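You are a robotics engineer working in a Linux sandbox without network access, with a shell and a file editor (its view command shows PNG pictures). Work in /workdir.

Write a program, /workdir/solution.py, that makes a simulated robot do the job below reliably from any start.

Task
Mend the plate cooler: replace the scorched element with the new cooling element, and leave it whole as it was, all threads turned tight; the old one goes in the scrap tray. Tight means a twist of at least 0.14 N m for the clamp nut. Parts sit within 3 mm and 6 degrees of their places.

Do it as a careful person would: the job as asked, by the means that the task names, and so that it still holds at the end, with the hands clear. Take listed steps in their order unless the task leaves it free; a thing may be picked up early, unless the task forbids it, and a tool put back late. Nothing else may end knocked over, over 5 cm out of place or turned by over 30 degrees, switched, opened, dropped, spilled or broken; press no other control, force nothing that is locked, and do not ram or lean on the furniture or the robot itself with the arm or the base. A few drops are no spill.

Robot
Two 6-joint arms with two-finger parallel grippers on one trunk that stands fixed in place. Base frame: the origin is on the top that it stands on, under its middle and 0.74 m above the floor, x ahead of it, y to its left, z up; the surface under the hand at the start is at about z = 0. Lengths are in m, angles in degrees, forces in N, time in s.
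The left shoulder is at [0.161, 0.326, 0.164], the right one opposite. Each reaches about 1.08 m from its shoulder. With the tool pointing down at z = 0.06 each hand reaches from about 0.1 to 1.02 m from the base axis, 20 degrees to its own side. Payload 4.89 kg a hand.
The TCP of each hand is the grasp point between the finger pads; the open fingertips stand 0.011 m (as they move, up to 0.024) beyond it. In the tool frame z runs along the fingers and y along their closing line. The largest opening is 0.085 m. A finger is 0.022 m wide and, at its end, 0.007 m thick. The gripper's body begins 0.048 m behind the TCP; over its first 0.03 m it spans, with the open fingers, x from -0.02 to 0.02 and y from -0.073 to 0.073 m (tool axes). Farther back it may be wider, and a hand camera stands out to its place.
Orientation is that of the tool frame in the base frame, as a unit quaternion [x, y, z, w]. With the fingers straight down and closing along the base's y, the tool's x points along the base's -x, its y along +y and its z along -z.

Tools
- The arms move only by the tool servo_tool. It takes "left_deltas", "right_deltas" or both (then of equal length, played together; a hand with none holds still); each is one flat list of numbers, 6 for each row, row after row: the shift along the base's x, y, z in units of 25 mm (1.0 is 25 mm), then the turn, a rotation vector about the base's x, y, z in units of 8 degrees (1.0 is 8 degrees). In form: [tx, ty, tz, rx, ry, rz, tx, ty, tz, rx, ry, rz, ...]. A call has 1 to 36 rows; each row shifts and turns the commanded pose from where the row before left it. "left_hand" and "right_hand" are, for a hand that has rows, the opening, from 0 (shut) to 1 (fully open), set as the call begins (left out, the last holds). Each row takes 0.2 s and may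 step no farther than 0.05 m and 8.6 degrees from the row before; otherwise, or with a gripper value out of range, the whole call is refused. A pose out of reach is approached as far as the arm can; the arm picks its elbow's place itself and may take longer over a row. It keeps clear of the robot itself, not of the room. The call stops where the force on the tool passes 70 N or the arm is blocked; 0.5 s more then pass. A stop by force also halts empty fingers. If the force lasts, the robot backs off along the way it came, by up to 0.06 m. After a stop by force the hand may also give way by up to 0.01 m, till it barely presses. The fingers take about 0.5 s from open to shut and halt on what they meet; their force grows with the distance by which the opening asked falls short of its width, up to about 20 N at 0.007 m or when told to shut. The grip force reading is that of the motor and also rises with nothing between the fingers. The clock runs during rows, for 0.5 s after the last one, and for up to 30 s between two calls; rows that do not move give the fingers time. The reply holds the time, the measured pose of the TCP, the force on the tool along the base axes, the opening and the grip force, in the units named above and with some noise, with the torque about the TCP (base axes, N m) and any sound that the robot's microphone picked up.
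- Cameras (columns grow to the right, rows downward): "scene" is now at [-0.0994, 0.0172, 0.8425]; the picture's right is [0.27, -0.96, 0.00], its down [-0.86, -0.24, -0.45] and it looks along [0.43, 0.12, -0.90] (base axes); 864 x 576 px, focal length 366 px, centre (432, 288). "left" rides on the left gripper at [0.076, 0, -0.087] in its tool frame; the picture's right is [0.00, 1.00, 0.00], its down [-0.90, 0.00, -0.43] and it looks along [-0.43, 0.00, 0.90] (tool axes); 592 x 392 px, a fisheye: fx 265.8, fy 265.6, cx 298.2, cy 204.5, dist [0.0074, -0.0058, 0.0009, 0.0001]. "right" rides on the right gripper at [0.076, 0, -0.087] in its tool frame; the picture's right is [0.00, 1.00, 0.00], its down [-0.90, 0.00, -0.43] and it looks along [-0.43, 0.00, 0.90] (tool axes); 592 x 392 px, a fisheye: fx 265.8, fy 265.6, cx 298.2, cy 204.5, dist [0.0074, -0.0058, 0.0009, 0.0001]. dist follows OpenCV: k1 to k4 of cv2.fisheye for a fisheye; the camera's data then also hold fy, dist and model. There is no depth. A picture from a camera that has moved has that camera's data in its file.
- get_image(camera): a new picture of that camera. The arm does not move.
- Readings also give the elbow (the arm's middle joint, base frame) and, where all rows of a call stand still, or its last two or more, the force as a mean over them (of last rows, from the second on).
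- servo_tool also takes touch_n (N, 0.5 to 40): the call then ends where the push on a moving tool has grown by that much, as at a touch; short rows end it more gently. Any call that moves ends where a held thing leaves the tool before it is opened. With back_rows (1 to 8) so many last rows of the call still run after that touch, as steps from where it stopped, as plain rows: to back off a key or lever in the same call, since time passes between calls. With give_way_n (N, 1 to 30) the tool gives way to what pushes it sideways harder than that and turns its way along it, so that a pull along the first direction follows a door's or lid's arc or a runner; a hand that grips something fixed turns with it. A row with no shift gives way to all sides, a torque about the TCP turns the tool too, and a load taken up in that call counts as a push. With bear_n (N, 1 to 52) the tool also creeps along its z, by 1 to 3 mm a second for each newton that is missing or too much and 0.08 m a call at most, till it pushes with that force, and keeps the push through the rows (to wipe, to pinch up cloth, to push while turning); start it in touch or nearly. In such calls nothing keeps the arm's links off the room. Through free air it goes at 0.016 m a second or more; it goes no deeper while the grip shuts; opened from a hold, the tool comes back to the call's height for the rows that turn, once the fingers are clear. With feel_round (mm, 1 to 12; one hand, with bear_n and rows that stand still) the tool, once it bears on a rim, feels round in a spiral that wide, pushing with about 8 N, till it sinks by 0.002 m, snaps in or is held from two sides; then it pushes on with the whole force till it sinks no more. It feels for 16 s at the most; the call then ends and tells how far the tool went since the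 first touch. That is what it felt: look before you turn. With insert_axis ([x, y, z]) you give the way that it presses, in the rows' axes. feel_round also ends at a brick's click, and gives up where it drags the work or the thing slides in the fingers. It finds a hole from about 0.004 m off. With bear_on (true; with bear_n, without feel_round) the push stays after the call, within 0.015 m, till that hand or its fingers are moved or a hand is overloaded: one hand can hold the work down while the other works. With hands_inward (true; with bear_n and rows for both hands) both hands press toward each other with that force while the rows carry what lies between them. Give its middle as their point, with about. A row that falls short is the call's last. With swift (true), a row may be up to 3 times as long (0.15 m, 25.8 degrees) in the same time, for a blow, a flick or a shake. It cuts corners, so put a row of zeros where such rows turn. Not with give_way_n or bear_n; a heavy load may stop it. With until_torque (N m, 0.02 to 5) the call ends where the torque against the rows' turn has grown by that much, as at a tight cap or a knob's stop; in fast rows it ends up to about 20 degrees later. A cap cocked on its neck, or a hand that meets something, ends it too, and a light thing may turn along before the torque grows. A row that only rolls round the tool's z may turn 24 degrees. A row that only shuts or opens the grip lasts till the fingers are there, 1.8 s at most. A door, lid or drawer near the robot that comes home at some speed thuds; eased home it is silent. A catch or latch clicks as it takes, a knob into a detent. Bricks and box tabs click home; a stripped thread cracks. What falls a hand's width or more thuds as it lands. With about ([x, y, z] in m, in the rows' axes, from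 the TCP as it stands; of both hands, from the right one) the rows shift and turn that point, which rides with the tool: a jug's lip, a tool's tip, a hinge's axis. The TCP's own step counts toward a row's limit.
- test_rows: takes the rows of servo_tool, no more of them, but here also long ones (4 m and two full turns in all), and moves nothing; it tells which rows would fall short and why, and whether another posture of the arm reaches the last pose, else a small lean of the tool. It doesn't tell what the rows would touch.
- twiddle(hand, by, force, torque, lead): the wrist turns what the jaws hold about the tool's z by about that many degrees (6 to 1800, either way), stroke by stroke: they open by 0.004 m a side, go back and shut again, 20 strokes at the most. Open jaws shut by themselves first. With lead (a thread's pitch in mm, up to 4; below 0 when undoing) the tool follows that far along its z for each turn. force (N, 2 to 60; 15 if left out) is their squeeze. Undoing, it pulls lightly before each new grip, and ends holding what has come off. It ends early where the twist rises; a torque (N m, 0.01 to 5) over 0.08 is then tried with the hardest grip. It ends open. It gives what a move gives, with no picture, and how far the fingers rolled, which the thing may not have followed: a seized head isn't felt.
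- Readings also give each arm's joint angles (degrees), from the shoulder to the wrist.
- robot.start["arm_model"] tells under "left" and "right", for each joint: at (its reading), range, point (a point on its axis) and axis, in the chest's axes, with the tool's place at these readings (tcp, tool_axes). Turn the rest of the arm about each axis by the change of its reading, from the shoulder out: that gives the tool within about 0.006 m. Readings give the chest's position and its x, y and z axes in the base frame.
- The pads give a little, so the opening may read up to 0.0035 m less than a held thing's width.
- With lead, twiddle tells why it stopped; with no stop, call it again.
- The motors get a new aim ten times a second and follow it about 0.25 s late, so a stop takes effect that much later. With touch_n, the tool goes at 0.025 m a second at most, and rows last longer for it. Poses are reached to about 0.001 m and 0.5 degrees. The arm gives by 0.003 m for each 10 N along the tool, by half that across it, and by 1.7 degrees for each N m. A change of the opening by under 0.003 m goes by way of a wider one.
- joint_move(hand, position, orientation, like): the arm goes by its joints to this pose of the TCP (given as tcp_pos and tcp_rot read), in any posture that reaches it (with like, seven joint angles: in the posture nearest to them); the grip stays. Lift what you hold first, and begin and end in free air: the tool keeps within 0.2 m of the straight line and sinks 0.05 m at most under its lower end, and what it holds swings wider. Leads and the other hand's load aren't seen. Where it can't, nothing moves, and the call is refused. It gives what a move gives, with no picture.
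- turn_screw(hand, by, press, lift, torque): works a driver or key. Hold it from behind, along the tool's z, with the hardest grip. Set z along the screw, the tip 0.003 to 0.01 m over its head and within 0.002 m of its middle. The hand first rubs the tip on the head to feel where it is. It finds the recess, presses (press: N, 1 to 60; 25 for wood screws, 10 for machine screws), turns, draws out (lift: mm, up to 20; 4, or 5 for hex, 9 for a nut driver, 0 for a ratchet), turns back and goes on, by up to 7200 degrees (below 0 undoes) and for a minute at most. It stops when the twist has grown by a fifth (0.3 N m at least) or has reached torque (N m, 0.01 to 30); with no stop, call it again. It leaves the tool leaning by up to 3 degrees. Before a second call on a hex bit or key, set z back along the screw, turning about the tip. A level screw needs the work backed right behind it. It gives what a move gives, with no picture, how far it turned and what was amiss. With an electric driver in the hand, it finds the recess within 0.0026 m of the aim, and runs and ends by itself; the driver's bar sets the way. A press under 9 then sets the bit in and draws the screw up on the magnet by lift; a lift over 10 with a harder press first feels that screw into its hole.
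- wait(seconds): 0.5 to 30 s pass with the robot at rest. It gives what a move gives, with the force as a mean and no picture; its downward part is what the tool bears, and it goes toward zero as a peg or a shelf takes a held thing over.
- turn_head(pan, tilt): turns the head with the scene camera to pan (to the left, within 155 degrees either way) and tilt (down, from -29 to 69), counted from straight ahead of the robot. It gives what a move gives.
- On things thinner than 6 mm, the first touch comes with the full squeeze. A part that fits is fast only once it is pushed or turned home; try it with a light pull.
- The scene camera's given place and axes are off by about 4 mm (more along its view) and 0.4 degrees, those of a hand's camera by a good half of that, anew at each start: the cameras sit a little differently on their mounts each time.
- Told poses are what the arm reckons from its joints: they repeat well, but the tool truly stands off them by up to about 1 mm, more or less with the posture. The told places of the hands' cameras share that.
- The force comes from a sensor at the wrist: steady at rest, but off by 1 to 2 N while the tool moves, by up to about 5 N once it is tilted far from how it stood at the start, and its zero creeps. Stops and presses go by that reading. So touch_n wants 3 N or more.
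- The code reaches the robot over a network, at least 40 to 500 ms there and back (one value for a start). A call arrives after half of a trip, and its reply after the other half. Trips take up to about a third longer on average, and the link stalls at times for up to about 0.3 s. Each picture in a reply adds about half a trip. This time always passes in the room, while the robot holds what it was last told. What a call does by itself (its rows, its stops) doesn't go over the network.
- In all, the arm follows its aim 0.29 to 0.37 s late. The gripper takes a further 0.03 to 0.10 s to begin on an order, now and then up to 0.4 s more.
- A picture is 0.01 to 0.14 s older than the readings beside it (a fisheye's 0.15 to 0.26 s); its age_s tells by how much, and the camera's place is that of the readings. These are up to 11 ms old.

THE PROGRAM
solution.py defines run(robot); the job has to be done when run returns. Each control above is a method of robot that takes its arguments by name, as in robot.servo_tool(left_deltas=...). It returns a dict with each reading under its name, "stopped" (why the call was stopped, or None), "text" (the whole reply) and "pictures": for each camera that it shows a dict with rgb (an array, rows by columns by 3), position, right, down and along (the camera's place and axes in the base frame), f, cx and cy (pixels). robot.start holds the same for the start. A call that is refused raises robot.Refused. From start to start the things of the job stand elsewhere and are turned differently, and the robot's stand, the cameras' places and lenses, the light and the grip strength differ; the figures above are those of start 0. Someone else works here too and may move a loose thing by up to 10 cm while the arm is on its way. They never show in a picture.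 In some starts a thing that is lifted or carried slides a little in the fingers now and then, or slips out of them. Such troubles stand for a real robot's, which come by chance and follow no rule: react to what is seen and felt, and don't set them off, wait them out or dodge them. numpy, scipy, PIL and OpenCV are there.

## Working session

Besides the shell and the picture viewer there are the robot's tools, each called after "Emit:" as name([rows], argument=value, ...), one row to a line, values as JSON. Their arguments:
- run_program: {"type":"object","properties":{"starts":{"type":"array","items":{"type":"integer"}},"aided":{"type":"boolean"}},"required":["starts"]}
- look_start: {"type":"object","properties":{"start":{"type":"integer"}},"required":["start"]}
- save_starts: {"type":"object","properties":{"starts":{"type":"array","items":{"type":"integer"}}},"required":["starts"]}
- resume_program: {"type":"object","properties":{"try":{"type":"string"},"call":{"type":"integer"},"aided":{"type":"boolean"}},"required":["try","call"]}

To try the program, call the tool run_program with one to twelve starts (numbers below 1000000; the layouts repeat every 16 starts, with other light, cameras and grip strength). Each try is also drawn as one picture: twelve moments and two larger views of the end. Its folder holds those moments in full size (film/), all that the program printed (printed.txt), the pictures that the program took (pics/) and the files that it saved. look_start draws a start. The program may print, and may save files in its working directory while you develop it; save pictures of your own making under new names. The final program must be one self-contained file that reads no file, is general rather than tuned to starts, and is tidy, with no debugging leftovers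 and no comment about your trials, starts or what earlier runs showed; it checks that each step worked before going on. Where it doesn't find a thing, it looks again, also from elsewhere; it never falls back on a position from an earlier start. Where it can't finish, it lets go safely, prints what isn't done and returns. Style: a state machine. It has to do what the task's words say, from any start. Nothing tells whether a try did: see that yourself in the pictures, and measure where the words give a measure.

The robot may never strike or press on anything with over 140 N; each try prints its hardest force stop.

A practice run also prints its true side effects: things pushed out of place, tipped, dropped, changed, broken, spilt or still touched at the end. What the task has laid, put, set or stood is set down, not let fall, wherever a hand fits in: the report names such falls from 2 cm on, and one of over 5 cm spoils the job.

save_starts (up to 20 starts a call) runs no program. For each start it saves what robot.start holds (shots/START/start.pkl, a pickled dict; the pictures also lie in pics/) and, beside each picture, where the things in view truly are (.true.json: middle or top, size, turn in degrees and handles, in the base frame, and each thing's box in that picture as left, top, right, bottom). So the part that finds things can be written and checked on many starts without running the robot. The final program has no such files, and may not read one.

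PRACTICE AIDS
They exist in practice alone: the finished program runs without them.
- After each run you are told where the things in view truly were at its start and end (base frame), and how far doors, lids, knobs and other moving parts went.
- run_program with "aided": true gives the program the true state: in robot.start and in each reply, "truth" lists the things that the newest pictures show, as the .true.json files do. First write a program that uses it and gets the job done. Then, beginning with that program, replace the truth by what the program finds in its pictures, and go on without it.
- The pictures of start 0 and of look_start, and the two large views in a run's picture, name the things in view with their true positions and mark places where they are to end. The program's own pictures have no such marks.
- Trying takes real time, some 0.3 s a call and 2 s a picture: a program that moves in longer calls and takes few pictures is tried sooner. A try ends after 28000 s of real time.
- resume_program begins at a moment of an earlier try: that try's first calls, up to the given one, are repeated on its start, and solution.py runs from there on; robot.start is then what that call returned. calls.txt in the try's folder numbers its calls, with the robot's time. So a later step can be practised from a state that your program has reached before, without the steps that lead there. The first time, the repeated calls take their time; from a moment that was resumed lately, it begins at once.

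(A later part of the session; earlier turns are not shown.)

```bash
cd /workdir; ls; ls runs 2>/dev/null | tail -30; wc -l src/*; cat src/a_vision.py
```

```text
build.sh
dev
drops.sh
pics
rec.sh
resume.sh
runs
shots
solution.py
src
src_v1
src_v2a
start0
summ.py
tr.sh
v
014_start36
014_start37
015_start40
015_start41
016_start33
016_start42
017_start100
017_start101
017_start102
017_start103
017_start104
017_start105
017_start106
017_start107
017_start108
017_start109
017_start110
017_start111
018_start112
018_start113
018_start114
018_start115
018_start116
018_start117
018_start118
018_start119
018_start120
018_start121
018_start122
018_start123
  597 src/a_vision.py
  248 src/b_arm.py
  682 src/c_job.py
  139 src/z_debug.py
 1666 total
"""Mend the plate cooler with the right hand.

The cooler is a stack on two studs: plate, element, heat sink, fan, guard and,
on each stud, a collar and a clamp nut. The program takes the stack down part by
part, lays the scorched element in the scrap tray and builds the stack up again
on the new element. Lengths are in metres and angles in degrees. A pose is an
array (x, y, z, yaw, lean about x, lean about y) of the middle of a part's underside.
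"""
from contextlib import suppress
from dataclasses import dataclass, replace
from functools import cache

import cv2
import numpy as np
from scipy.ndimage import gaussian_filter1d, map_coordinates
from scipy.optimize import least_squares
from scipy.spatial import ConvexHull
from scipy.spatial.transform import Rotation

MM = 0.001
UP = np.array([0.0, 0.0, 1.0])


# ---------------------------------------------------------------- geometry

def turned(vector, yaw):
    """A level vector (x, y) turned by yaw about the vertical."""
    cos, sin = np.cos(np.radians(yaw)), np.sin(np.radians(yaw))
    return np.asarray(vector, float) @ np.array([[cos, sin], [-sin, cos]])


def bearing(vector):
    return np.degrees(np.arctan2(vector[1], vector[0]))


def nearest(angle, wish, period):
    """The angle, changed by whole periods, that is nearest to the wish."""
    return angle - period * np.round((angle - wish) / period)


def apart(a, b):
    """The level distance between two points."""
    return float(np.hypot(a[0] - b[0], a[1] - b[1]))


def pose_at(xy, z, yaw=0.0):
    return np.array([xy[0], xy[1], z, yaw, 0.0, 0.0])


def raised(pose, height):
    return pose + [0, 0, height, 0, 0, 0]


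def pitched(position, yaw, pitch):
    """The pose that leans by pitch toward its own x."""
    return np.array([*position[:3], yaw, *turned((0, pitch), yaw)])


def attitude(pose):
    lean = Rotation.from_rotvec([pose[4], pose[5], 0.0], degrees=True)
    return lean * Rotation.from_euler("z", pose[3], degrees=True)


def pose_of(position, turn):
    """The pose with this position and attitude."""
    up = turn.apply(UP)
    axis = np.cross(UP, up) + [1e-12, 0, 0]
    lean = axis / np.linalg.norm(axis) * np.degrees(np.arctan2(np.linalg.norm(axis), up[2]))
    ahead = (Rotation.from_rotvec(-lean, degrees=True) * turn).apply([1, 0, 0])
    return np.array([*position, bearing(ahead), *lean[:2]])


def tilt(pose):
    return float(np.hypot(pose[4], pose[5]))


def placed(points, pose):
    """Points of a thing's own frame, in the base frame."""
    return attitude(pose).apply(points) + pose[:3]


def carried(pose, frame):
    """A pose given in a frame, in the base frame."""
    return pose_of(placed(pose[:3], frame), attitude(frame) * attitude(pose))


def spin(axis, angle):
    return Rotation.from_euler(axis, angle, degrees=True)


def unit(vectors):
    return vectors / np.linalg.norm(vectors, axis=-1, keepdims=True)


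# ---------------------------------------------------------------- the things

@dataclass
class Edge:
    """Points on a part, and at each the way along the edge and the way in which a colour channel falls."""
    channel: str
    points: np.ndarray
    along: np.ndarray
    normals: np.ndarray


def ring(channel, radius, z, sign=1, count=28):
    normals = np.array([[*turned((1, 0), 360 * (i + 0.5) / count), 0.0] for i in range(count)])
    return Edge(channel, normals * radius + [0, 0, z], np.cross(UP, normals), sign * normals)


def sides(channel, half, z, facing=(0, 90, 180, 270), places=None):
    """Straight edges at half from the middle, with points at the given places along each."""
    places = np.linspace(-0.85, 0.85, 16) * half if places is None else places
    points = np.array([[*turned((half, place), yaw), z] for yaw in facing for place in places])
    normals = np.array([[*turned((1, 0), yaw), 0.0] for yaw in facing for _ in places])
    return Edge(channel, points, np.cross(UP, normals), normals)


@dataclass(frozen=True)
class Face:
    outline: list = ()      # edges that serve better than the silhouette
    details: list = ()      # edges that lie too close together to be told apart from a rough pose


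def block(half_x, half_y, low, high):
    return MM * np.array([(x, y, z) for x in (-half_x, half_x) for y in (-half_y, half_y) for z in (low, high)])


def cylinder(radius, low, high):
    return MM * np.array([(*turned((radius, 0), angle), z) for angle in range(0, 360, 15) for z in (low, high)])


@dataclass(eq=False)
class Kind:
    """A sort of thing: how it looks and, for a part, where it sits and how it is held."""
    name: str
    colour: str
    channel: str            # the colour channel in which it stands out from what is round it
    body: np.ndarray        # its corners
    symmetry: float         # the least yaw that leaves it looking the same; 0 if round
    top: Face = Face()
    underside: Face = Face()
    two_faced: bool = False  # either face may be up
    seat: float = 0.0       # its underside above the board when it is fitted
    hold: float = 0.0       # the TCP above its underside when it is held
    proof: float = 0.6      # the support from which a fit of it is believed

    @property
    def half(self):
        return self.body[:, 0].max()

    @property
    def height(self):
        return self.body[:, 2].max()

    def middle(self, pose):
        return placed(UP * self.height / 2, pose)

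    def lying(self, middle, turn):
        """Its pose when its middle is at a point and it has an attitude."""
        return pose_of(middle - turn.apply(UP * self.height / 2), turn)

    def contains(self, pose, point):
        """Whether a point lies in the box round it, that box being at least 14 mm thick."""
        off_middle = attitude(pose).inv().apply(point - self.middle(pose))
        return np.all(abs(off_middle) < np.maximum([self.half, self.half, self.height / 2], 7 * MM))

    def resembles(self, other):
        return other.colour == self.colour or {other.colour, self.colour} == {"white", "grey"}

    def silhouette(self, eye, count=64):
        """The edge of its body as seen from a point of its own frame."""
        rays = self.body - eye
        ahead = unit(rays.mean(axis=0))
        flat = rays @ np.linalg.svd(ahead[None])[2][1:].T / (rays @ ahead)[:, None]
        loop = ConvexHull(flat).vertices
        loop = np.append(loop, loop[0])
        ends = np.cumsum([0, *np.linalg.norm(np.diff(flat[loop], axis=0), axis=1)])
        side, share = np.divmod(np.interp((np.arange(count) + 0.5) / count * ends[-1], ends, range(len(ends))), 1)
        along = np.diff(self.body[loop], axis=0)[side.astype(int)]
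        points = self.body[loop[side.astype(int)]] + share[:, None] * along
        normals = unit(np.cross(along, points - eye))
        normals *= np.sign(((points - self.body.mean(axis=0)) * normals).sum(axis=1))[:, None]
        return Edge(self.channel, points, unit(along), normals)

    def edges(self, eye, fine):
        """The edges to be seen from a point of its own frame."""
        facing = unit(eye - UP * self.height / 2)[2]
        face = self.top if facing > 0.6 else self.underside if facing < -0.6 else Face()
        return [*(face.outline or [self.silhouette(eye)]), *(face.details if fine else ())]


FIN_PITCH = 5.76 * MM

NUT = Kind("clamp nut", "red", "red", np.vstack([cylinder(10.4, 3, 15), cylinder(6, 0, 3)]), 0,
           top=Face([ring("red", 10.4 * MM, 15 * MM, count=48)], [ring("light", 2.4 * MM, 15 * MM, -1)]),
           underside=Face([ring("red", 10.4 * MM, 3 * MM, count=48)], [ring("light", 2.4 * MM, 0, -1)]),
           seat=94.4 * MM, hold=26 * MM, proof=0.5)
COLLAR = Kind("collar", "yellow", "yellow", cylinder(6.6, 0, 11), 0, two_faced=True,
              top=Face([ring("yellow", 6.6 * MM, 11 * MM, count=48)], [ring("light", 2.5 * MM, 11 * MM, -1)]),
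              seat=83.4 * MM, hold=25.5 * MM, proof=0.45)
GUARD = Kind("guard", "blue", "blue", block(29.45, 29.45, 0, 9.4), 90,
             top=Face(details=[ring("blue", 26.2 * MM, 9.4 * MM, -1)] + [
                 ring("blue", (radius + sign * 1.38) * MM, 9.4 * MM, sign)
                 for radius in (6.94, 13.44, 19.96) for sign in (1, -1)]),
             underside=Face(details=[ring("blue", 26.2 * MM, 0, -1)]),
             seat=74 * MM, hold=20.5 * MM)
FAN = Kind("fan", "black", "black", block(29.5, 29.5, 0, 20), 90,
           top=Face(details=[ring("white", 9.65 * MM, 20 * MM, count=48)]),
           seat=54 * MM, hold=21 * MM, proof=0.55)
SINK = Kind("heat sink", "grey", "hue",
            np.vstack([block(29.5, 29.5, 0, 4), block(29.5, 18, 4, 24), block(19, 29.5, 4, 24)]), 180,
            top=Face([sides("white", 29.5 * MM, 24 * MM, (90, 270), np.linspace(-16, 16, 12) * MM),
                      sides("white", 29.5 * MM, 4 * MM, (0, 180), FIN_PITCH * np.array([-4.7, -4.2, -3.7, 3.7, 4.2, 4.7])),
                      sides("white", 29.5 * MM, 4 * MM, (0, 180), FIN_PITCH * np.arange(-2.5, 3)),
                      sides("white", 29.5 * MM, 24 * MM, (0, 180), FIN_PITCH * np.arange(-3, 4))],
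                     [sides("white", FIN_PITCH * fin + 0.75 * MM, 24 * MM, (90, 270), np.linspace(-16, 16, 3) * MM)
                      for fin in range(-4, 5)]),
            seat=30 * MM, hold=20.5 * MM, proof=0.42)
NEW_ELEMENT = Kind("new element", "white", "white", block(20, 20, 0, 5), 90,
                   top=Face([sides("white", 20 * MM, 5 * MM)]), two_faced=True,
                   seat=25 * MM, hold=23 * MM, proof=0.6)
OLD_ELEMENT = replace(NEW_ELEMENT, name="scorched element", colour="beige")
PLATE = Kind("plate", "white", "white", block(49.55, 49.55, 0, 14.7), 90,
             top=Face([sides("white", 49.55 * MM, 14.7 * MM)]), proof=0.55)
TRAY = Kind("scrap tray", "orange", "red", block(50, 50, 0, 18), 90, proof=0.65)

STUD_OFFSET = 25 * MM       # from the cooler's middle, along both of its axes
STUD_TOP = 101 * MM         # above the board
STUD = cylinder(2, 0, STUD_TOP / MM)
TRAY_WALL = block(2, 50, 0, 18) + [48 * MM, 0, 0]
TRAY_FLOOR = 4 * MM
TRAY_BOTTOM = block(50, 50, 0, TRAY_FLOOR / MM)
PITCH = 0.7 * MM
TIGHT = 0.2                 # N m


# ---------------------------------------------------------------- pictures

CHANNELS = {"red": (1, -1, 0), "yellow": (0.6, 0.6, -0.8), "blue": (-1, 0, 0.75),
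            "light": (0.5, 0.5, 0), "white": (0, 0, 1), "black": (0, -1, 0), "hue": (-0.7, 0, 0.7)}
FINGER_ROW = 0.085          # in a hand picture the fingers begin this many focal lengths below the centre


def colour_mask(rgb, colour):
    """Where a picture, divided by the board's colour, shows the named colour."""
    red, light, blue = np.moveaxis(np.log(rgb + 0.025), -1, 0)
    red, blue = red - light, blue - light
    cool = blue - red
    rules = {
        "board": lambda: (abs(red) < 0.055) & (abs(blue + 0.03) < 0.1) & (light > -0.8),
        "red": lambda: ((red > 0.25) & (blue > 0.02)) | ((red > 0.55) & (blue > -0.12)),
        "orange": lambda: (red > 0.27) & (blue < -0.03),
        "yellow": lambda: (blue < -0.15 - red) & (red < 0.25) & (light > -0.7),
        "blue": lambda: (cool > 0.5) | ((cool > 0.25) & (light < -0.6)),
        "black": lambda: light < -0.95,
        "grey": lambda: (cool > 0.12) & (cool < 0.5) & (light > -1.1),
        "white": lambda: (cool > 0.14) & (cool < 0.5) & (light > -0.3),
        "beige": lambda: (cool < 0.1) & (red < 0.25),
    }
    return rules[colour]()


def patch(corners, shape):
    """An image that is 1 within the hull of corners, given as (column, row), and 0 elsewhere."""
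    hull = cv2.convexHull(np.int32(np.round(corners * 16)))
    return cv2.fillConvexPoly(np.zeros(shape, np.uint8), hull, 255, cv2.LINE_AA, 4) / np.float32(255)


class Picture:
    """A picture with its camera, its colours divided by those of the board."""

    def __init__(self, shot, mount=np.zeros(6), board=np.ones(3)):
        self.rgb = (shot["rgb"] / board).astype(np.float32)
        left, _, right = np.linalg.svd(np.array([shot["right"], shot["down"], shot["along"]], float))
        self.told_axes, self.told_position = left @ right, np.array(shot["position"], float)
        self.focal = np.array([shot["f"], shot.get("fy", shot["f"])])
        self.centre = np.array([shot["cx"], shot["cy"]])
        self.fisheye = shot["dist"] if shot.get("model") == "fisheye" else None
        self.clear = shot["rgb"].max(axis=2) > 3
        if self.fisheye is not None:
            self.clear[int(self.centre[1] + FINGER_ROW * self.focal[1]):] = False
        self.channels = {}
        self.remount(mount)

    def remount(self, mount):
        """Correct the told camera by a shift and a turn in its own axes."""
        self.position = self.told_position + mount[:3] @ self.told_axes
        self.axes = Rotation.from_rotvec(mount[3:], degrees=True).as_matrix() @ self.told_axes

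    def project(self, points):
        seen = (np.asarray(points) - self.position) @ self.axes.T
        if self.fisheye is None:
            return seen[..., :2] / np.maximum(seen[..., 2:], 1e-6) * self.focal + self.centre
        off_axis = np.hypot(seen[..., 0], seen[..., 1]) + 1e-12
        angle = np.arctan2(off_axis, seen[..., 2])
        bent = angle * np.polyval([*self.fisheye[::-1], 1.0], angle ** 2)
        return seen[..., :2] * (bent / off_axis)[..., None] * self.focal + self.centre

    def plan(self, pose, half, cell, channel=None):
        """A level square round a pose, seen from straight above: colours or a channel, what is in view, places."""
        steps = np.arange(-round(half / cell), round(half / cell) + 1) * cell
        places = turned(np.stack(np.meshgrid(steps, steps, indexing="ij"), -1), pose[3]) + pose[:2]
        heights = np.full((*places.shape[:2], 1), pose[2])
        pixels = self.project(np.concatenate([places, heights], -1)).astype(np.float32)
        clear = cv2.remap(self.clear.astype(np.uint8), pixels, None, cv2.INTER_NEAREST) > 0
        values = self.channel(channel) if channel else self.rgb
        return cv2.remap(values, pixels, None, cv2.INTER_LINEAR), clear, places

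    def behind(self, points, z):
        """Where the lines of sight through points meet a level."""
        rays = points - self.position
        return self.position + rays * (z - self.position[2]) / rays[..., 2:]

    def usual_colour(self, pose, half):
        rgb, clear, _ = self.plan(pose, half, half / 50)
        return np.median(rgb[clear], axis=0)
< truncated lines 370-374 >
...max(clear.sum(), 1)

    def cover(self, kind, pose):
        """How much of a thing's silhouette has its colour."""
        weights = patch(self.project(placed(kind.body, pose)), self.clear.shape) * self.clear
        return (weights * colour_mask(self.rgb, kind.colour)).sum() / max(weights.sum(), 1)

    def search(self, kind, near, radius, floor, least=0.5):
        """Rough poses of what looks like the kind within radius of near, the likeliest first."""
        cell = max(MM, kind.half / 14)
        rgb, clear, places = self.plan(pose_at(near, floor + 0.7 * kind.height),
                                       radius + 2 * kind.half, cell)
        mask = (colour_mask(rgb, kind.colour) & clear).astype(np.float32)
        yaws = np.arange(-45, 45, 5) if kind.symmetry else np.zeros(1)
        scores = np.array([cv2.filter2D(mask, -1, stencil(kind, yaw, cell)) for yaw in yaws])
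        best = np.where(np.linalg.norm(places - near[:2], axis=-1) <= radius, scores.max(axis=0), 0)
        poses = []
        while best.max() > least and len(poses) < 4:
            peak = np.unravel_index(best.argmax(), best.shape)
            around = np.linalg.norm(places - places[peak], axis=-1) < 1.5 * kind.half
            middle = places[around & (best > best[peak] - 0.02)].mean(axis=0)
            poses.append(pose_at(middle, floor, yaws[scores[:, peak[0], peak[1]].argmax()]))
            best[around] = 0
        return poses

    def trace(self, kind, pose, reach, fine=True):
        """Find a thing's edges within reach pixels of where the pose puts them. Gives marks and how many were sought."""
        turn, found, sought = attitude(pose), [], 0
        across = np.arange(-reach - 1, reach + 1.01, 0.25)
        for edge in kind.edges(turn.inv().apply(self.position - pose[:3]), fine):
            pixels, along, out = (self.project(placed(edge.points + 0.1 * MM * step, pose))
                                  for step in (0, edge.along, edge.normals))
            along = unit(along - pixels)
            normal = along[:, ::-1] * [1, -1]
            out = normal * np.sign(((out - pixels) * normal).sum(axis=1))[:, None]
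            lines = pixels[:, None] + out[:, None] * across[:, None]
            profile = np.mean([map_coordinates(self.channel(edge.channel), (lines + side * along[:, None]).T[::-1],
                                               order=1, mode="nearest").T for side in (-1, 0, 1)], axis=0)
            fall = -4 * gaussian_filter1d(profile, 2.5, axis=1, order=1, mode="nearest")
            at, rows = fall[:, 4:-4].argmax(axis=1) + 4, np.arange(len(pixels))
            before, peak, after = fall[rows, at - 1], fall[rows, at], fall[rows, at + 1]
            shift = across[at] + 0.125 * (before - after) / np.minimum(before - 2 * peak + after, -1e-9)
            clear = map_coordinates(self.clear, pixels.T[::-1], order=0)
            good = clear & (peak >= before) & (peak >= after) & (peak > 0.03)
            found.append(np.column_stack([edge.points, pixels + out * shift[:, None], out])[good])
            sought += len(pixels)
        return np.vstack(found), sought

    def channel(self, name):
        if name not in self.channels:
            values = np.log(self.rgb + 0.05) if name == "hue" else self.rgb
            self.channels[name] = values @ np.float32(CHANNELS[name])
        return self.channels[name]

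    def relief(self):
        """How strongly the colour changes from row to row, whichever way."""
        logs = cv2.GaussianBlur(np.log(self.rgb + 0.05), (0, 0), 0.8)
        return np.sqrt(np.linalg.norm(cv2.Sobel(logs, -1, 0, 1), axis=2))

    def misses(self, marks, pose):
        """By how many pixels the pose misses each traced mark."""
        points, pixels, out = np.split(marks, [3, 5], axis=1)
        return ((self.project(placed(points, pose)) - pixels) * out).sum(axis=1)


def stencil(kind, yaw, cell):
    """A filter that gives 1 on a patch of the kind's shape with none of its colour around it."""
    half = kind.half
    margin = 3 * MM + 0.25 * half
    count = int((half + 2 * margin) * 1.42 / cell)
    steps = np.arange(-count, count + 1) * cell
    places = turned(np.stack(np.meshgrid(steps, steps, indexing="ij"), -1), -yaw)
    size = abs(places).max(axis=-1) if kind.symmetry else np.linalg.norm(places, axis=-1)
    inside = (size < half) & (size > 0.45 * half)
    outside = (size > half + 0.3 * margin) & (size < half + 1.3 * margin)
    return (inside / inside.sum() - outside / outside.sum()).astype(np.float32)


@dataclass
class Fit:
    pose: np.ndarray
    misses: np.ndarray      # in pixels, for each edge point that was found
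    sought: int

    @property
    def support(self):
        """The share of the edge points that the pose meets."""
        return (abs(self.misses) < 0.8).sum() / self.sought

    @property
    def score(self):
        """Grows with each edge point that is met closely, and falls with each one that is not."""
        return np.exp(-(self.misses / 0.5) ** 2).sum() - 0.35 * self.sought


def fit(pictures, kind, pose, free=(0, 1, 3)):
    """Refine the free entries of a rough pose on the kind's edges."""
    free = [i for i in free if i != 3 or kind.symmetry or tilt(pose) > 45]
    strides = np.diag([MM, MM, MM, 2.0, 2.0, 2.0])[free]

    def stepped(step):
        change = step @ strides
        turn = Rotation.from_rotvec(change[[4, 5, 3]], degrees=True) * attitude(pose)
        return kind.lying(kind.middle(pose) + change[:3], turn)

    def misses(step):
        trial = stepped(step)
        return np.concatenate([0.1 * step] + [p.misses(m, trial) for p, m in zip(pictures, marks)])

    for reach in (6, 4, 2.5, 1.5, 1.5):
        marks, sought = zip(*(picture.trace(kind, pose, reach, fine=reach < 2) for picture in pictures))
        if sum(map(len, marks)) < 12:
            return Fit(pose, np.zeros(0), sum(sought))
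        best = least_squares(misses, np.zeros(len(free)), loss="cauchy", f_scale=reach / 4, max_nfev=15)
        pose = stepped(best.x)
    return Fit(pose, best.fun[len(free):], sum(sought))


def rim_filter(image):
    return cv2.GaussianBlur(image, (0, 0), 1) - cv2.GaussianBlur(image, (0, 0), 2.5)


def sweep(pictures, kind, middles, radius):
    """Rough poses of a part, the likeliest first. Its silhouette is tried in every attitude round each middle."""
    leans = [(0, 0)] + [turned((20, 0), way) for way in range(0, 360, 60) if kind.symmetry]
    ways = [(yaw, *lean) for yaw in (range(0, 90, 10) if kind.symmetry else [0]) for lean in leans]
    ways += [(yaw, *turned((90, 0), yaw)) for yaw in range(0, 180, 10 if kind.symmetry else 20)]
    cell = max(0.8 * MM, kind.half / 16)
    size, margin = round(1.6 * kind.half / cell) + 6, round(radius / cell)
    found = []
    for middle in middles:
        plans = [picture.plan(pose_at(middle, middle[2]), (size + margin) * cell, cell, kind.channel)
                 for picture in pictures]
        rims = [np.tanh(rim_filter(values) / 0.02) * clear for values, clear, _ in plans]
        for way in ways:
            pose, scores = kind.lying(middle, attitude([0, 0, 0, *way])), 0
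            for picture, rim in zip(pictures, rims):
                outline = (picture.behind(placed(kind.body, pose), middle[2]) - middle)[:, 1::-1] / cell + size
                shape = rim_filter(patch(outline, (2 * size + 1,) * 2))
                scores += cv2.matchTemplate(rim, shape / np.linalg.norm(shape), cv2.TM_CCORR)
            for _ in range(2):
                row, column = np.unravel_index(scores.argmax(), scores.shape)
                found.append((scores.max(), pose + [(row - margin) * cell, (column - margin) * cell, 0, 0, 0, 0]))
                cv2.circle(scores, (column, row), round(kind.half / cell), 0, -1)
    return [pose for _, pose in sorted(found, key=lambda entry: -entry[0])]


def locate(pictures, kind, middles, radius, known):
    """The pose of a part that lies any way up within radius of one of the middles, or None.

    known holds the kinds and poses of the things that it cannot lie inside of.
    """
    def vacant(pose):
        return not any(other.contains(place, kind.middle(pose)) for other, place in known)

    roughs = [pose for pose in sweep(pictures, kind, middles, radius) if vacant(pose)]
    flat = spread([pose for pose in roughs if tilt(pose) < 45], kind, *((14, 5) if kind.symmetry else (3, 1)))
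    on_side = spread([pose for pose in roughs if tilt(pose) > 45], kind, 3, 2)
    turns = [spin("xz", (flip, yaw)) for flip in ([0] if kind.two_faced else [0, 180])
             for yaw in ([0, 90] if kind.symmetry == 180 and not flip else [0])]
    free = range(6 if kind.symmetry else 4)
    fits = [fit(pictures, kind, kind.lying(kind.middle(pose), attitude(pose) * turn), free)
            for pose in flat + on_side for turn in turns]
    finals = []
    for rough in sorted(fits, key=lambda found: -found.score)[:5]:
        pose = fit(pictures, kind, rough.pose, free).pose
        views = [fit([picture], kind, pose, (0, 1)) for picture in pictures]
        finals.append(Fit(pose, np.concatenate([view.misses for view in views]), sum(view.sought for view in views)))
    best = max((found for found in finals if vacant(found.pose)), key=lambda found: found.score, default=None)
    if best and best.support > kind.proof and np.percentile([p.cover(kind, best.pose) for p in pictures], 75) > 0.4:
        return best.pose
    return None


def shows_boss(pictures, middle):
    """Whether a standing nut is upside down: the side of its boss then darkens its top toward the camera."""
    shades = []
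    for picture in pictures:
        top = middle + UP * NUT.height / 2
        way = bearing(picture.position - top)
        arcs = np.array([[[*turned((radius * MM, 0), way + angle), 0] for angle in range(-50, 51, 10)]
                         for radius in (5.5, 6.5, 7.5)])
        near, far = (map_coordinates(picture.rgb.sum(axis=2), picture.project(top + side * arcs).T[::-1], order=1)
                     for side in (1, -1))
        shades.append(near.mean(axis=0).min() / far.mean())
    return np.mean(shades) < 0.93


def spread(poses, kind, count, crowd):
    """The first count poses of a list, with no more than crowd of them round one place."""
    chosen, middles = [], np.zeros((0, 3))
    for pose in poses:
        if (np.linalg.norm(middles - kind.middle(pose), axis=1) < 0.6 * kind.half).sum() < crowd:
            chosen.append(pose)
            middles = np.vstack([middles, kind.middle(pose)])
            if len(chosen) == count:
                break
    return chosen


def blobs(picture, kind, middle, radius, known):
    """Middles of the patches of a part's colour that are about its size and are no known thing, the nearest first."""
    cell = kind.half / 10
    rgb, clear, places = picture.plan(pose_at(middle, middle[2]), radius, cell)
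    mask = (colour_mask(rgb, kind.colour) & clear).astype(np.uint8)
    for other, pose in known:
        if other.resembles(kind):
            outline = picture.behind(placed(other.body, pose), middle[2])[:, :2] - places[0, 0]
            mask[patch(outline[:, ::-1] / cell, mask.shape) > 0] = 0
    for change in (cv2.MORPH_CLOSE, cv2.MORPH_OPEN):
        mask = cv2.morphologyEx(mask, change, np.ones((4, 4), np.uint8))
    _, _, stats, centres = cv2.connectedComponentsWithStats(mask)
    sizes = stats[:, cv2.CC_STAT_AREA] * (cell / (2 * kind.half)) ** 2
    found = places[0, 0] + centres[(sizes > 0.12) & (sizes < 4), ::-1] * cell
    return [np.array([*xy, middle[2]]) for xy in sorted(found, key=lambda xy: apart(xy, middle))]


def sightings(picture, kind, middle, radius, known):
    """Middles of what may be a part at about the height of middle and within radius of it, by shape and by colour."""
    by_shape = []
    if kind.symmetry:
        fits = [fit([picture], kind, pose, range(6))
                for pose in spread(sweep([picture], kind, [middle], radius), kind, 16, 2)]
        by_shape = [found.pose for found in sorted(fits, key=lambda found: -found.support)
                    if found.support > 0.55 and picture.cover(kind, found.pose) > 0.4
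                    and not any(other.contains(pose, kind.middle(found.pose)) for other, pose in known)]
    by_shape = [picture.behind(kind.middle(pose), middle[2]) for pose in spread(by_shape, kind, 2, 1)]
    return by_shape + blobs(picture, kind, middle, radius, known)[:3]


def fit_mount(pictures, poses, top):
    """Find how the hand camera sits on its mount from views of the whole cooler.

    poses holds the guard's pose as fitted in each picture alone, and top the height of its top face.
    Gives the mount, the pose of the cooler's underside and the typical miss in pixels.
    """
    marks = []
    for picture, pose in zip(pictures, poses):
        plate = fit([picture], PLATE, pose - [0, 0, GUARD.seat, 0, 0, 0]).pose
        marks.append((picture.trace(GUARD, pose, 1.5)[0], picture.trace(PLATE, plate, 1.5)[0]))
    floor = top - GUARD.height - GUARD.seat
    doubt = np.array([3 * MM] * 3 + [0.35] * 3)

    def misses(values):
        guard, plate = pose_at(values[6:8], floor + GUARD.seat, values[8]), pose_at(values[9:11], floor, values[11])
        parts = [values[:6] / doubt]
        for picture, (on_guard, on_plate) in zip(pictures, marks):
            picture.remount(values[:6])
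            miss = np.concatenate([picture.misses(on_guard, guard), picture.misses(on_plate, plate)])
            parts.append(np.sign(miss) * 0.4 * np.sqrt(np.log1p((miss / 0.4) ** 2)))
        return np.concatenate(parts)

    rough = np.mean(poses, axis=0)[[0, 1, 3]]
    best = least_squares(misses, np.concatenate([np.zeros(6), rough, rough]), x_scale="jac", max_nfev=40)
    return best.x[:6], pose_at(best.x[6:8], floor, best.x[8]), np.median(abs(best.fun))


def slide(before, after, kind, pose):
    """By how many pixels a held part has moved between two pictures; pose is its pose in the first."""
    if kind.symmetry:
        rim = [(x * (kind.half + MM), y * (kind.half - 3 * MM)) for x in (-1, 1) for y in (-1, 1)]
    else:
        rim = [turned((kind.half - 0.5 * MM, 0), angle) for angle in range(0, 360, 20)]
    corners = before.project(placed(np.array([[*xy, z] for xy in rim for z in (0, kind.height)]), pose))
    mask = np.zeros(before.rgb.shape[:2], np.uint8)
    cv2.fillConvexPoly(mask, cv2.convexHull(np.round(corners).astype(np.int32)), 1)
    x, y, width, height = cv2.boundingRect(mask)
    first, second = before.relief(), after.relief()
    box, reach = np.s_[y:y + height, x:x + width], 12
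    match = cv2.matchTemplate(second[y - reach:y + height + reach, x:x + width], first[box],
                              cv2.TM_CCOEFF_NORMED, mask=mask[box].astype(np.float32))[:, 0]
    at = match.argmax()
    if match[at] < 0.35 or at in (0, 2 * reach):
        return float(reach)
    above, peak, below = match[at - 1:at + 2]
    return abs(at - reach + 0.5 * (above - below) / (above - 2 * peak + below))
```

```bash
cd /workdir; cat src/b_arm.py; sed -n 365,378p src/a_vision.py
```

```text
# ---------------------------------------------------------------- the hand

FULL_OPENING = 85.3 * MM
FINGER_HALF = 11 * MM       # half of a finger's width
CAMERA_BACK = 76 * MM       # the hand camera rides this far toward the hand's -x
WRIST = 0.242               # above the TCP
PITCHES = [(0, 0), (20, 20), (-20, -20), (35, 35), (-35, -35), (-35, 55), (55, -35)]    # to grasp, to set down


def fingertips(width):
    """How far the fingertips stand beyond the TCP at an opening."""
    return MM * np.interp(width / MM, [21.5, 40.5, 59.2, 85.3], [23.6, 22.2, 18.5, 10.4])


def room_for(kind):
    """The opening with which the fingers go round a part."""
    return 2 * kind.half + 13 * MM


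@cache
def hand_points(kind):
    """Points on the outside of the hand, in its own frame, as it shuts on a part."""
    outer, tips = room_for(kind) / 2, fingertips(room_for(kind))
    finger = [(kind.half + 3 * MM, -fingertips(2 * kind.half)), (outer + 7 * MM, -tips), (outer + 25 * MM, 0.01)]
    body = [(outer + 25 * MM, 0.045), (0.073, 0.045), (0.073, 0.08)]
    points = []
    for half, outline in ((FINGER_HALF, finger), (0.02, body)):
        outline = np.vstack([np.linspace(*ends, 5) for ends in zip(outline, outline[1:])])
        points += [(x, side * y, z) for x in np.linspace(-half, half, 5) for side in (-1, 1) for y, z in outline]
    camera = [(-x, y, 0.065) for x in np.linspace(0.05, 0.1, 6) for y in np.linspace(-0.025, 0.025, 6)]
    wrist = [(*turned((0.045, 0), angle), z) for angle in range(0, 360, 30) for z in (0.09, 0.12, 0.16, 0.24)]
    return np.array(points + camera + wrist)


@dataclass
class Grasp:
    hand: np.ndarray        # the pose of the hand
    inside: np.ndarray      # the pose of the part in the hand's frame
    pitch: float = 0.0      # of the hand toward the part's lowest face
    rest: float = 0.0       # the pitch with which the part is to be set down
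    upright: int = 1        # how the part then lies: 1 right way up, 0 on its side, -1 upside down
    snug: bool = True       # the part is held just as it has to be for fitting
    picture: Picture = None  # taken as the fingers shut

    def resting(self, kind, spot):
        """The pose of the hand that sets the part down on a spot, with the spot's yaw."""
        hand = pitched(np.zeros(3), spot[3], self.rest)
        corners = placed(kind.body, carried(self.inside, hand))
        hand[:3] = spot[:3] - [*kind.middle(carried(self.inside, hand))[:2], corners[:, 2].min()]
        return hand


def plain_grasp(kind, pose):
    return Grasp(raised(pose, kind.hold), pose_at((0, 0), -kind.hold))


def grasps(kind, pose):
    """Ways to grasp a part, however it lies."""
    turn, middle = attitude(pose), kind.middle(pose)
    face, gap = turn.apply(UP), kind.hold - fingertips(2 * kind.half)
    ways = [(pitch, rest, 0) for pitch, rest in PITCHES] + [(0, 0, shift) for shift in (-0.65, 0.65) if kind.symmetry]
    for angle in range(0, 360, 90 if kind.symmetry else 15):
        across = turn.apply([*turned((0, 1), angle), 0])
        up = max((sign * axis for axis in (face, np.cross(across, face)) for sign in (1, -1)), key=lambda way: way[2])
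        if up[2] < 0.6:
            continue
        level = Rotation.from_matrix(np.column_stack([np.cross(across, up), across, up]))
        half_x, _, half_z = abs((level.inv() * turn).apply(kind.body - UP * kind.height / 2)).max(axis=0)
        for pitch, rest, shift in ways:
            hand = level * spin("y", pitch)
            dips = gap + FINGER_HALF * abs(np.sin(np.radians([pitch, rest])))
            beyond = min(half_x - dips[1], 4 * MM) if kind.symmetry else 2 * MM
            tips = level.apply([shift * half_x - np.sign(pitch) * beyond, 0, max(dips[0] - half_z, -10 * MM)])
            tcp = tips + hand.apply(UP) * fingertips(2 * kind.half)
            inside = kind.lying(-hand.inv().apply(tcp), hand.inv() * turn)
            upright = round((spin("y", rest) * attitude(inside)).apply(UP)[2])
            snug = pitch == shift == 0 and tilt(pose) < 1 and angle % (kind.symmetry or 15) == 0
            yield Grasp(pose_of(middle + tcp, hand), inside, pitch, rest,
                        abs(upright) if kind.two_faced else upright, snug)


# ---------------------------------------------------------------- the arm

class Setback(Exception):
    """A step did not work, but may be tried again."""


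class Slipped(Setback):
    """The held part has left the fingers."""


class FellShort(Setback):
    """The hand has not got to where it was sent."""


class Stuck(Exception):
    """The job cannot go on."""


FINGERS_DOWN = Rotation.from_quat([0, 1, 0, 0])
ROW_UNITS = np.array([25 * MM] * 3 + [8.0] * 3)
REACH = 0.87                # of the wrist, from the arm's own base axis
WRIST_ASIDE = 0.138         # of the plane in which the upper arm swings


def base_axis(start, side):
    return np.add(start["chest position"], start["arm_model"][side]["point"][0])[:2]


def swing_left_arm_back(robot):
    """Swing the left arm about its base, away from the work."""
    axis, start = base_axis(robot.start, "left"), np.array(robot.start["left_tcp_pos"])
    out = start[:2] - axis
    path = np.linspace([np.hypot(*out), bearing(out), start[2]], [0.42, 135, 0.38], 25)
    poses = [[*(axis + turned((radius, 0), angle)), z, 0, 0, angle] for radius, angle, z in path]
    return robot.servo_tool(left_deltas=(np.diff(poses, axis=0) / ROW_UNITS).ravel().tolist())


class Arm:
    """The right arm. Its poses are those of the TCP; with no lean, the fingers point straight down."""

    def __init__(self, robot):
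        self.robot, self.reading = robot, robot.start
        self.axis = base_axis(robot.start, "right")
        self.load = None        # the kind of thing that it carries
        self.tare = np.zeros(3)
        self.aim = self.pose    # rows are steps from the commanded pose, so that pose is kept track of
        self.target = self.pose

    @property
    def pose(self):
        """The measured pose, with its yaw counted on through the whole range of the wrist."""
        joints = self.reading["right_joint angles"]
        pose = pose_of(self.reading["right_tcp_pos"], Rotation.from_quat(self.reading["right_tcp_rot"]) * FINGERS_DOWN)
        pose[3] = nearest(pose[3], joints[0] - joints[6], 360)
        return pose

    @property
    def z(self):
        return self.reading["right_tcp_pos"][2]

    @property
    def width(self):
        return self.reading["right_opening"]

    @property
    def force(self):
        return self.reading["right_wrist_force"] - self.tare

    @property
    def gripping(self):
        return self.width > 3 * MM and self.reading["right_gripper_force"] > 2

    def middle_yaw(self, pose):
        """The yaw with which the wrist is in the middle of its range at a place."""
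        out = placed(UP * WRIST, pose)[:2] - self.axis
        return bearing(out) - np.degrees(np.arcsin(min(WRIST_ASIDE / np.hypot(*out), 1)))

    def yaw_limits(self, pose):
        return self.middle_yaw(pose) + np.array([-162, 162])

    def reaches(self, pose):
        return (0.3 < apart(placed(UP * WRIST, pose), self.axis) < REACH
                and abs(pose[3] - self.middle_yaw(pose)) < 150 and tilt(pose) < 62)

    def resync(self):
        self.aim = self.pose
        self.target = np.concatenate([self.aim[:4], self.target[4:]])

    def play(self, path, width=None, **options):
        """Go through poses, one row each. Tells whether one of the options ended the rows early."""
        if width is not None:
            options["right_hand"] = min(width / FULL_OPENING, 1.0)
        for first in range(0, len(path), 36):
            poses = [self.aim, *path[first:first + 36]]
            rows = [[*(after[:3] - before[:3]), *(attitude(after) * attitude(before).inv()).as_rotvec(degrees=True)]
                    for before, after in zip(poses, poses[1:])]
            self.reading = self.robot.servo_tool(right_deltas=(rows / ROW_UNITS).round(6).ravel().tolist(), **options)
            stop = self.reading["stopped"] or ""
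            self.reckon(poses[-1], stop, yielding=options.keys() & {"bear_n", "give_way_n"})
            if self.load and self.width < 2 * self.load.half - 5 * MM:
                raise Slipped(f"the {self.load.name} has slipped out of the fingers")
            if stop and options.keys() & {"touch_n", "until_torque", "bear_n", "give_way_n"}:
                return True
            if stop:
                raise Setback(stop)
        return False

    def reckon(self, end, stop, yielding):
        """Work out the commanded pose after a call that was to go to end."""
        pose, shift = self.pose, end[:3] - self.aim[:3]
        if "row's line" in stop and shift.any() and not yielding:
            self.aim = self.aim + (end - self.aim) * ((pose - self.aim)[:3] @ shift) / (shift @ shift)
        elif stop or yielding or np.linalg.norm((end - pose)[:3]) > 8 * MM:
            self.resync()
        elif np.linalg.norm(self.force) < 2 and (self.load or not self.gripping):
            self.aim = end + 0.4 * (pose - end)
        else:
            self.aim = end

    def stay(self, rows=1, **options):
        return self.play([self.aim] * rows, **options)

    def weigh_in(self):
        """Take the force in free air as its zero."""
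        self.stay()
        self.tare = np.array(self.reading["right_wrist_force"])

    def move(self, target, step=0.03, settle=0, **options):
        """Go in a straight line."""
        self.target = np.array(target, float)
        change = self.target - self.aim
        count = int(max(np.linalg.norm(change[:3]) / step, (abs(change[3]) + tilt(change)) / 8)) + 1
        return self.play([*np.linspace(self.aim, self.target, count + 1)[1:], *[self.target] * settle], **options)

    def level(self, z, **options):
        """Go straight up or down to a height."""
        return self.move(raised(self.target, z - self.target[2]), **options)

    def touch_down(self, z, force=3):
        """Go down toward a height till something is met. Gives the height of that touch, or None."""
        return self.z if self.level(z, step=3 * MM, touch_n=force) else None

    def roll_to(self, yaw, wait=0, **options):
        """Turn the hand about its own axis."""
        self.target[3], angle = yaw, yaw - self.aim[3]
        angles = [0] * wait + [*np.linspace(0, angle, int(abs(angle) / 23.9) + 2)[1:]]
        return self.play([self.aim + [0, 0, 0, step, 0, 0] for step in angles], **options)

    def grasp(self, kind, width=0.0):
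        """Shut the fingers and check that they have met something as wide as the kind."""
        self.stay(width=width)
        if not -2.5 * MM < self.width - 2 * kind.half < 1.5 * MM:
            self.stay(width=max(room_for(kind), self.width + 6 * MM))
            raise Setback(f"the fingers did not meet the {kind.name}")

    def release(self):
        self.load = None
        if self.gripping:
            self.stay(width=self.width + 13 * MM)

    def tighten(self):
        """Turn the nut between the fingers on. Tells whether it has become tight."""
        self.reading = self.robot.twiddle(hand="right", by=360, force=20, torque=TIGHT, lead=PITCH / MM)
        self.resync()
        return "torque asked for" in (self.reading["stopped"] or "")
            good = clear & (peak >= before) & (peak >= after) & (peak > 0.03)
            found.append(np.column_stack([edge.points, pixels + out * shift[:, None], out])[good])
            sought += len(pixels)
        return np.vstack(found), sought

    def channel(self, name):
        if name not in self.channels:
            values = np.log(self.rgb + 0.05) if name == "hue" else self.rgb
            self.channels[name] = values @ np.float32(CHANNELS[name])
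        return self.channels[name]

    def relief(self):
        """How strongly the colour changes from row to row, whichever way."""
        logs = cv2.GaussianBlur(np.log(self.rgb + 0.05), (0, 0), 0.8)
```

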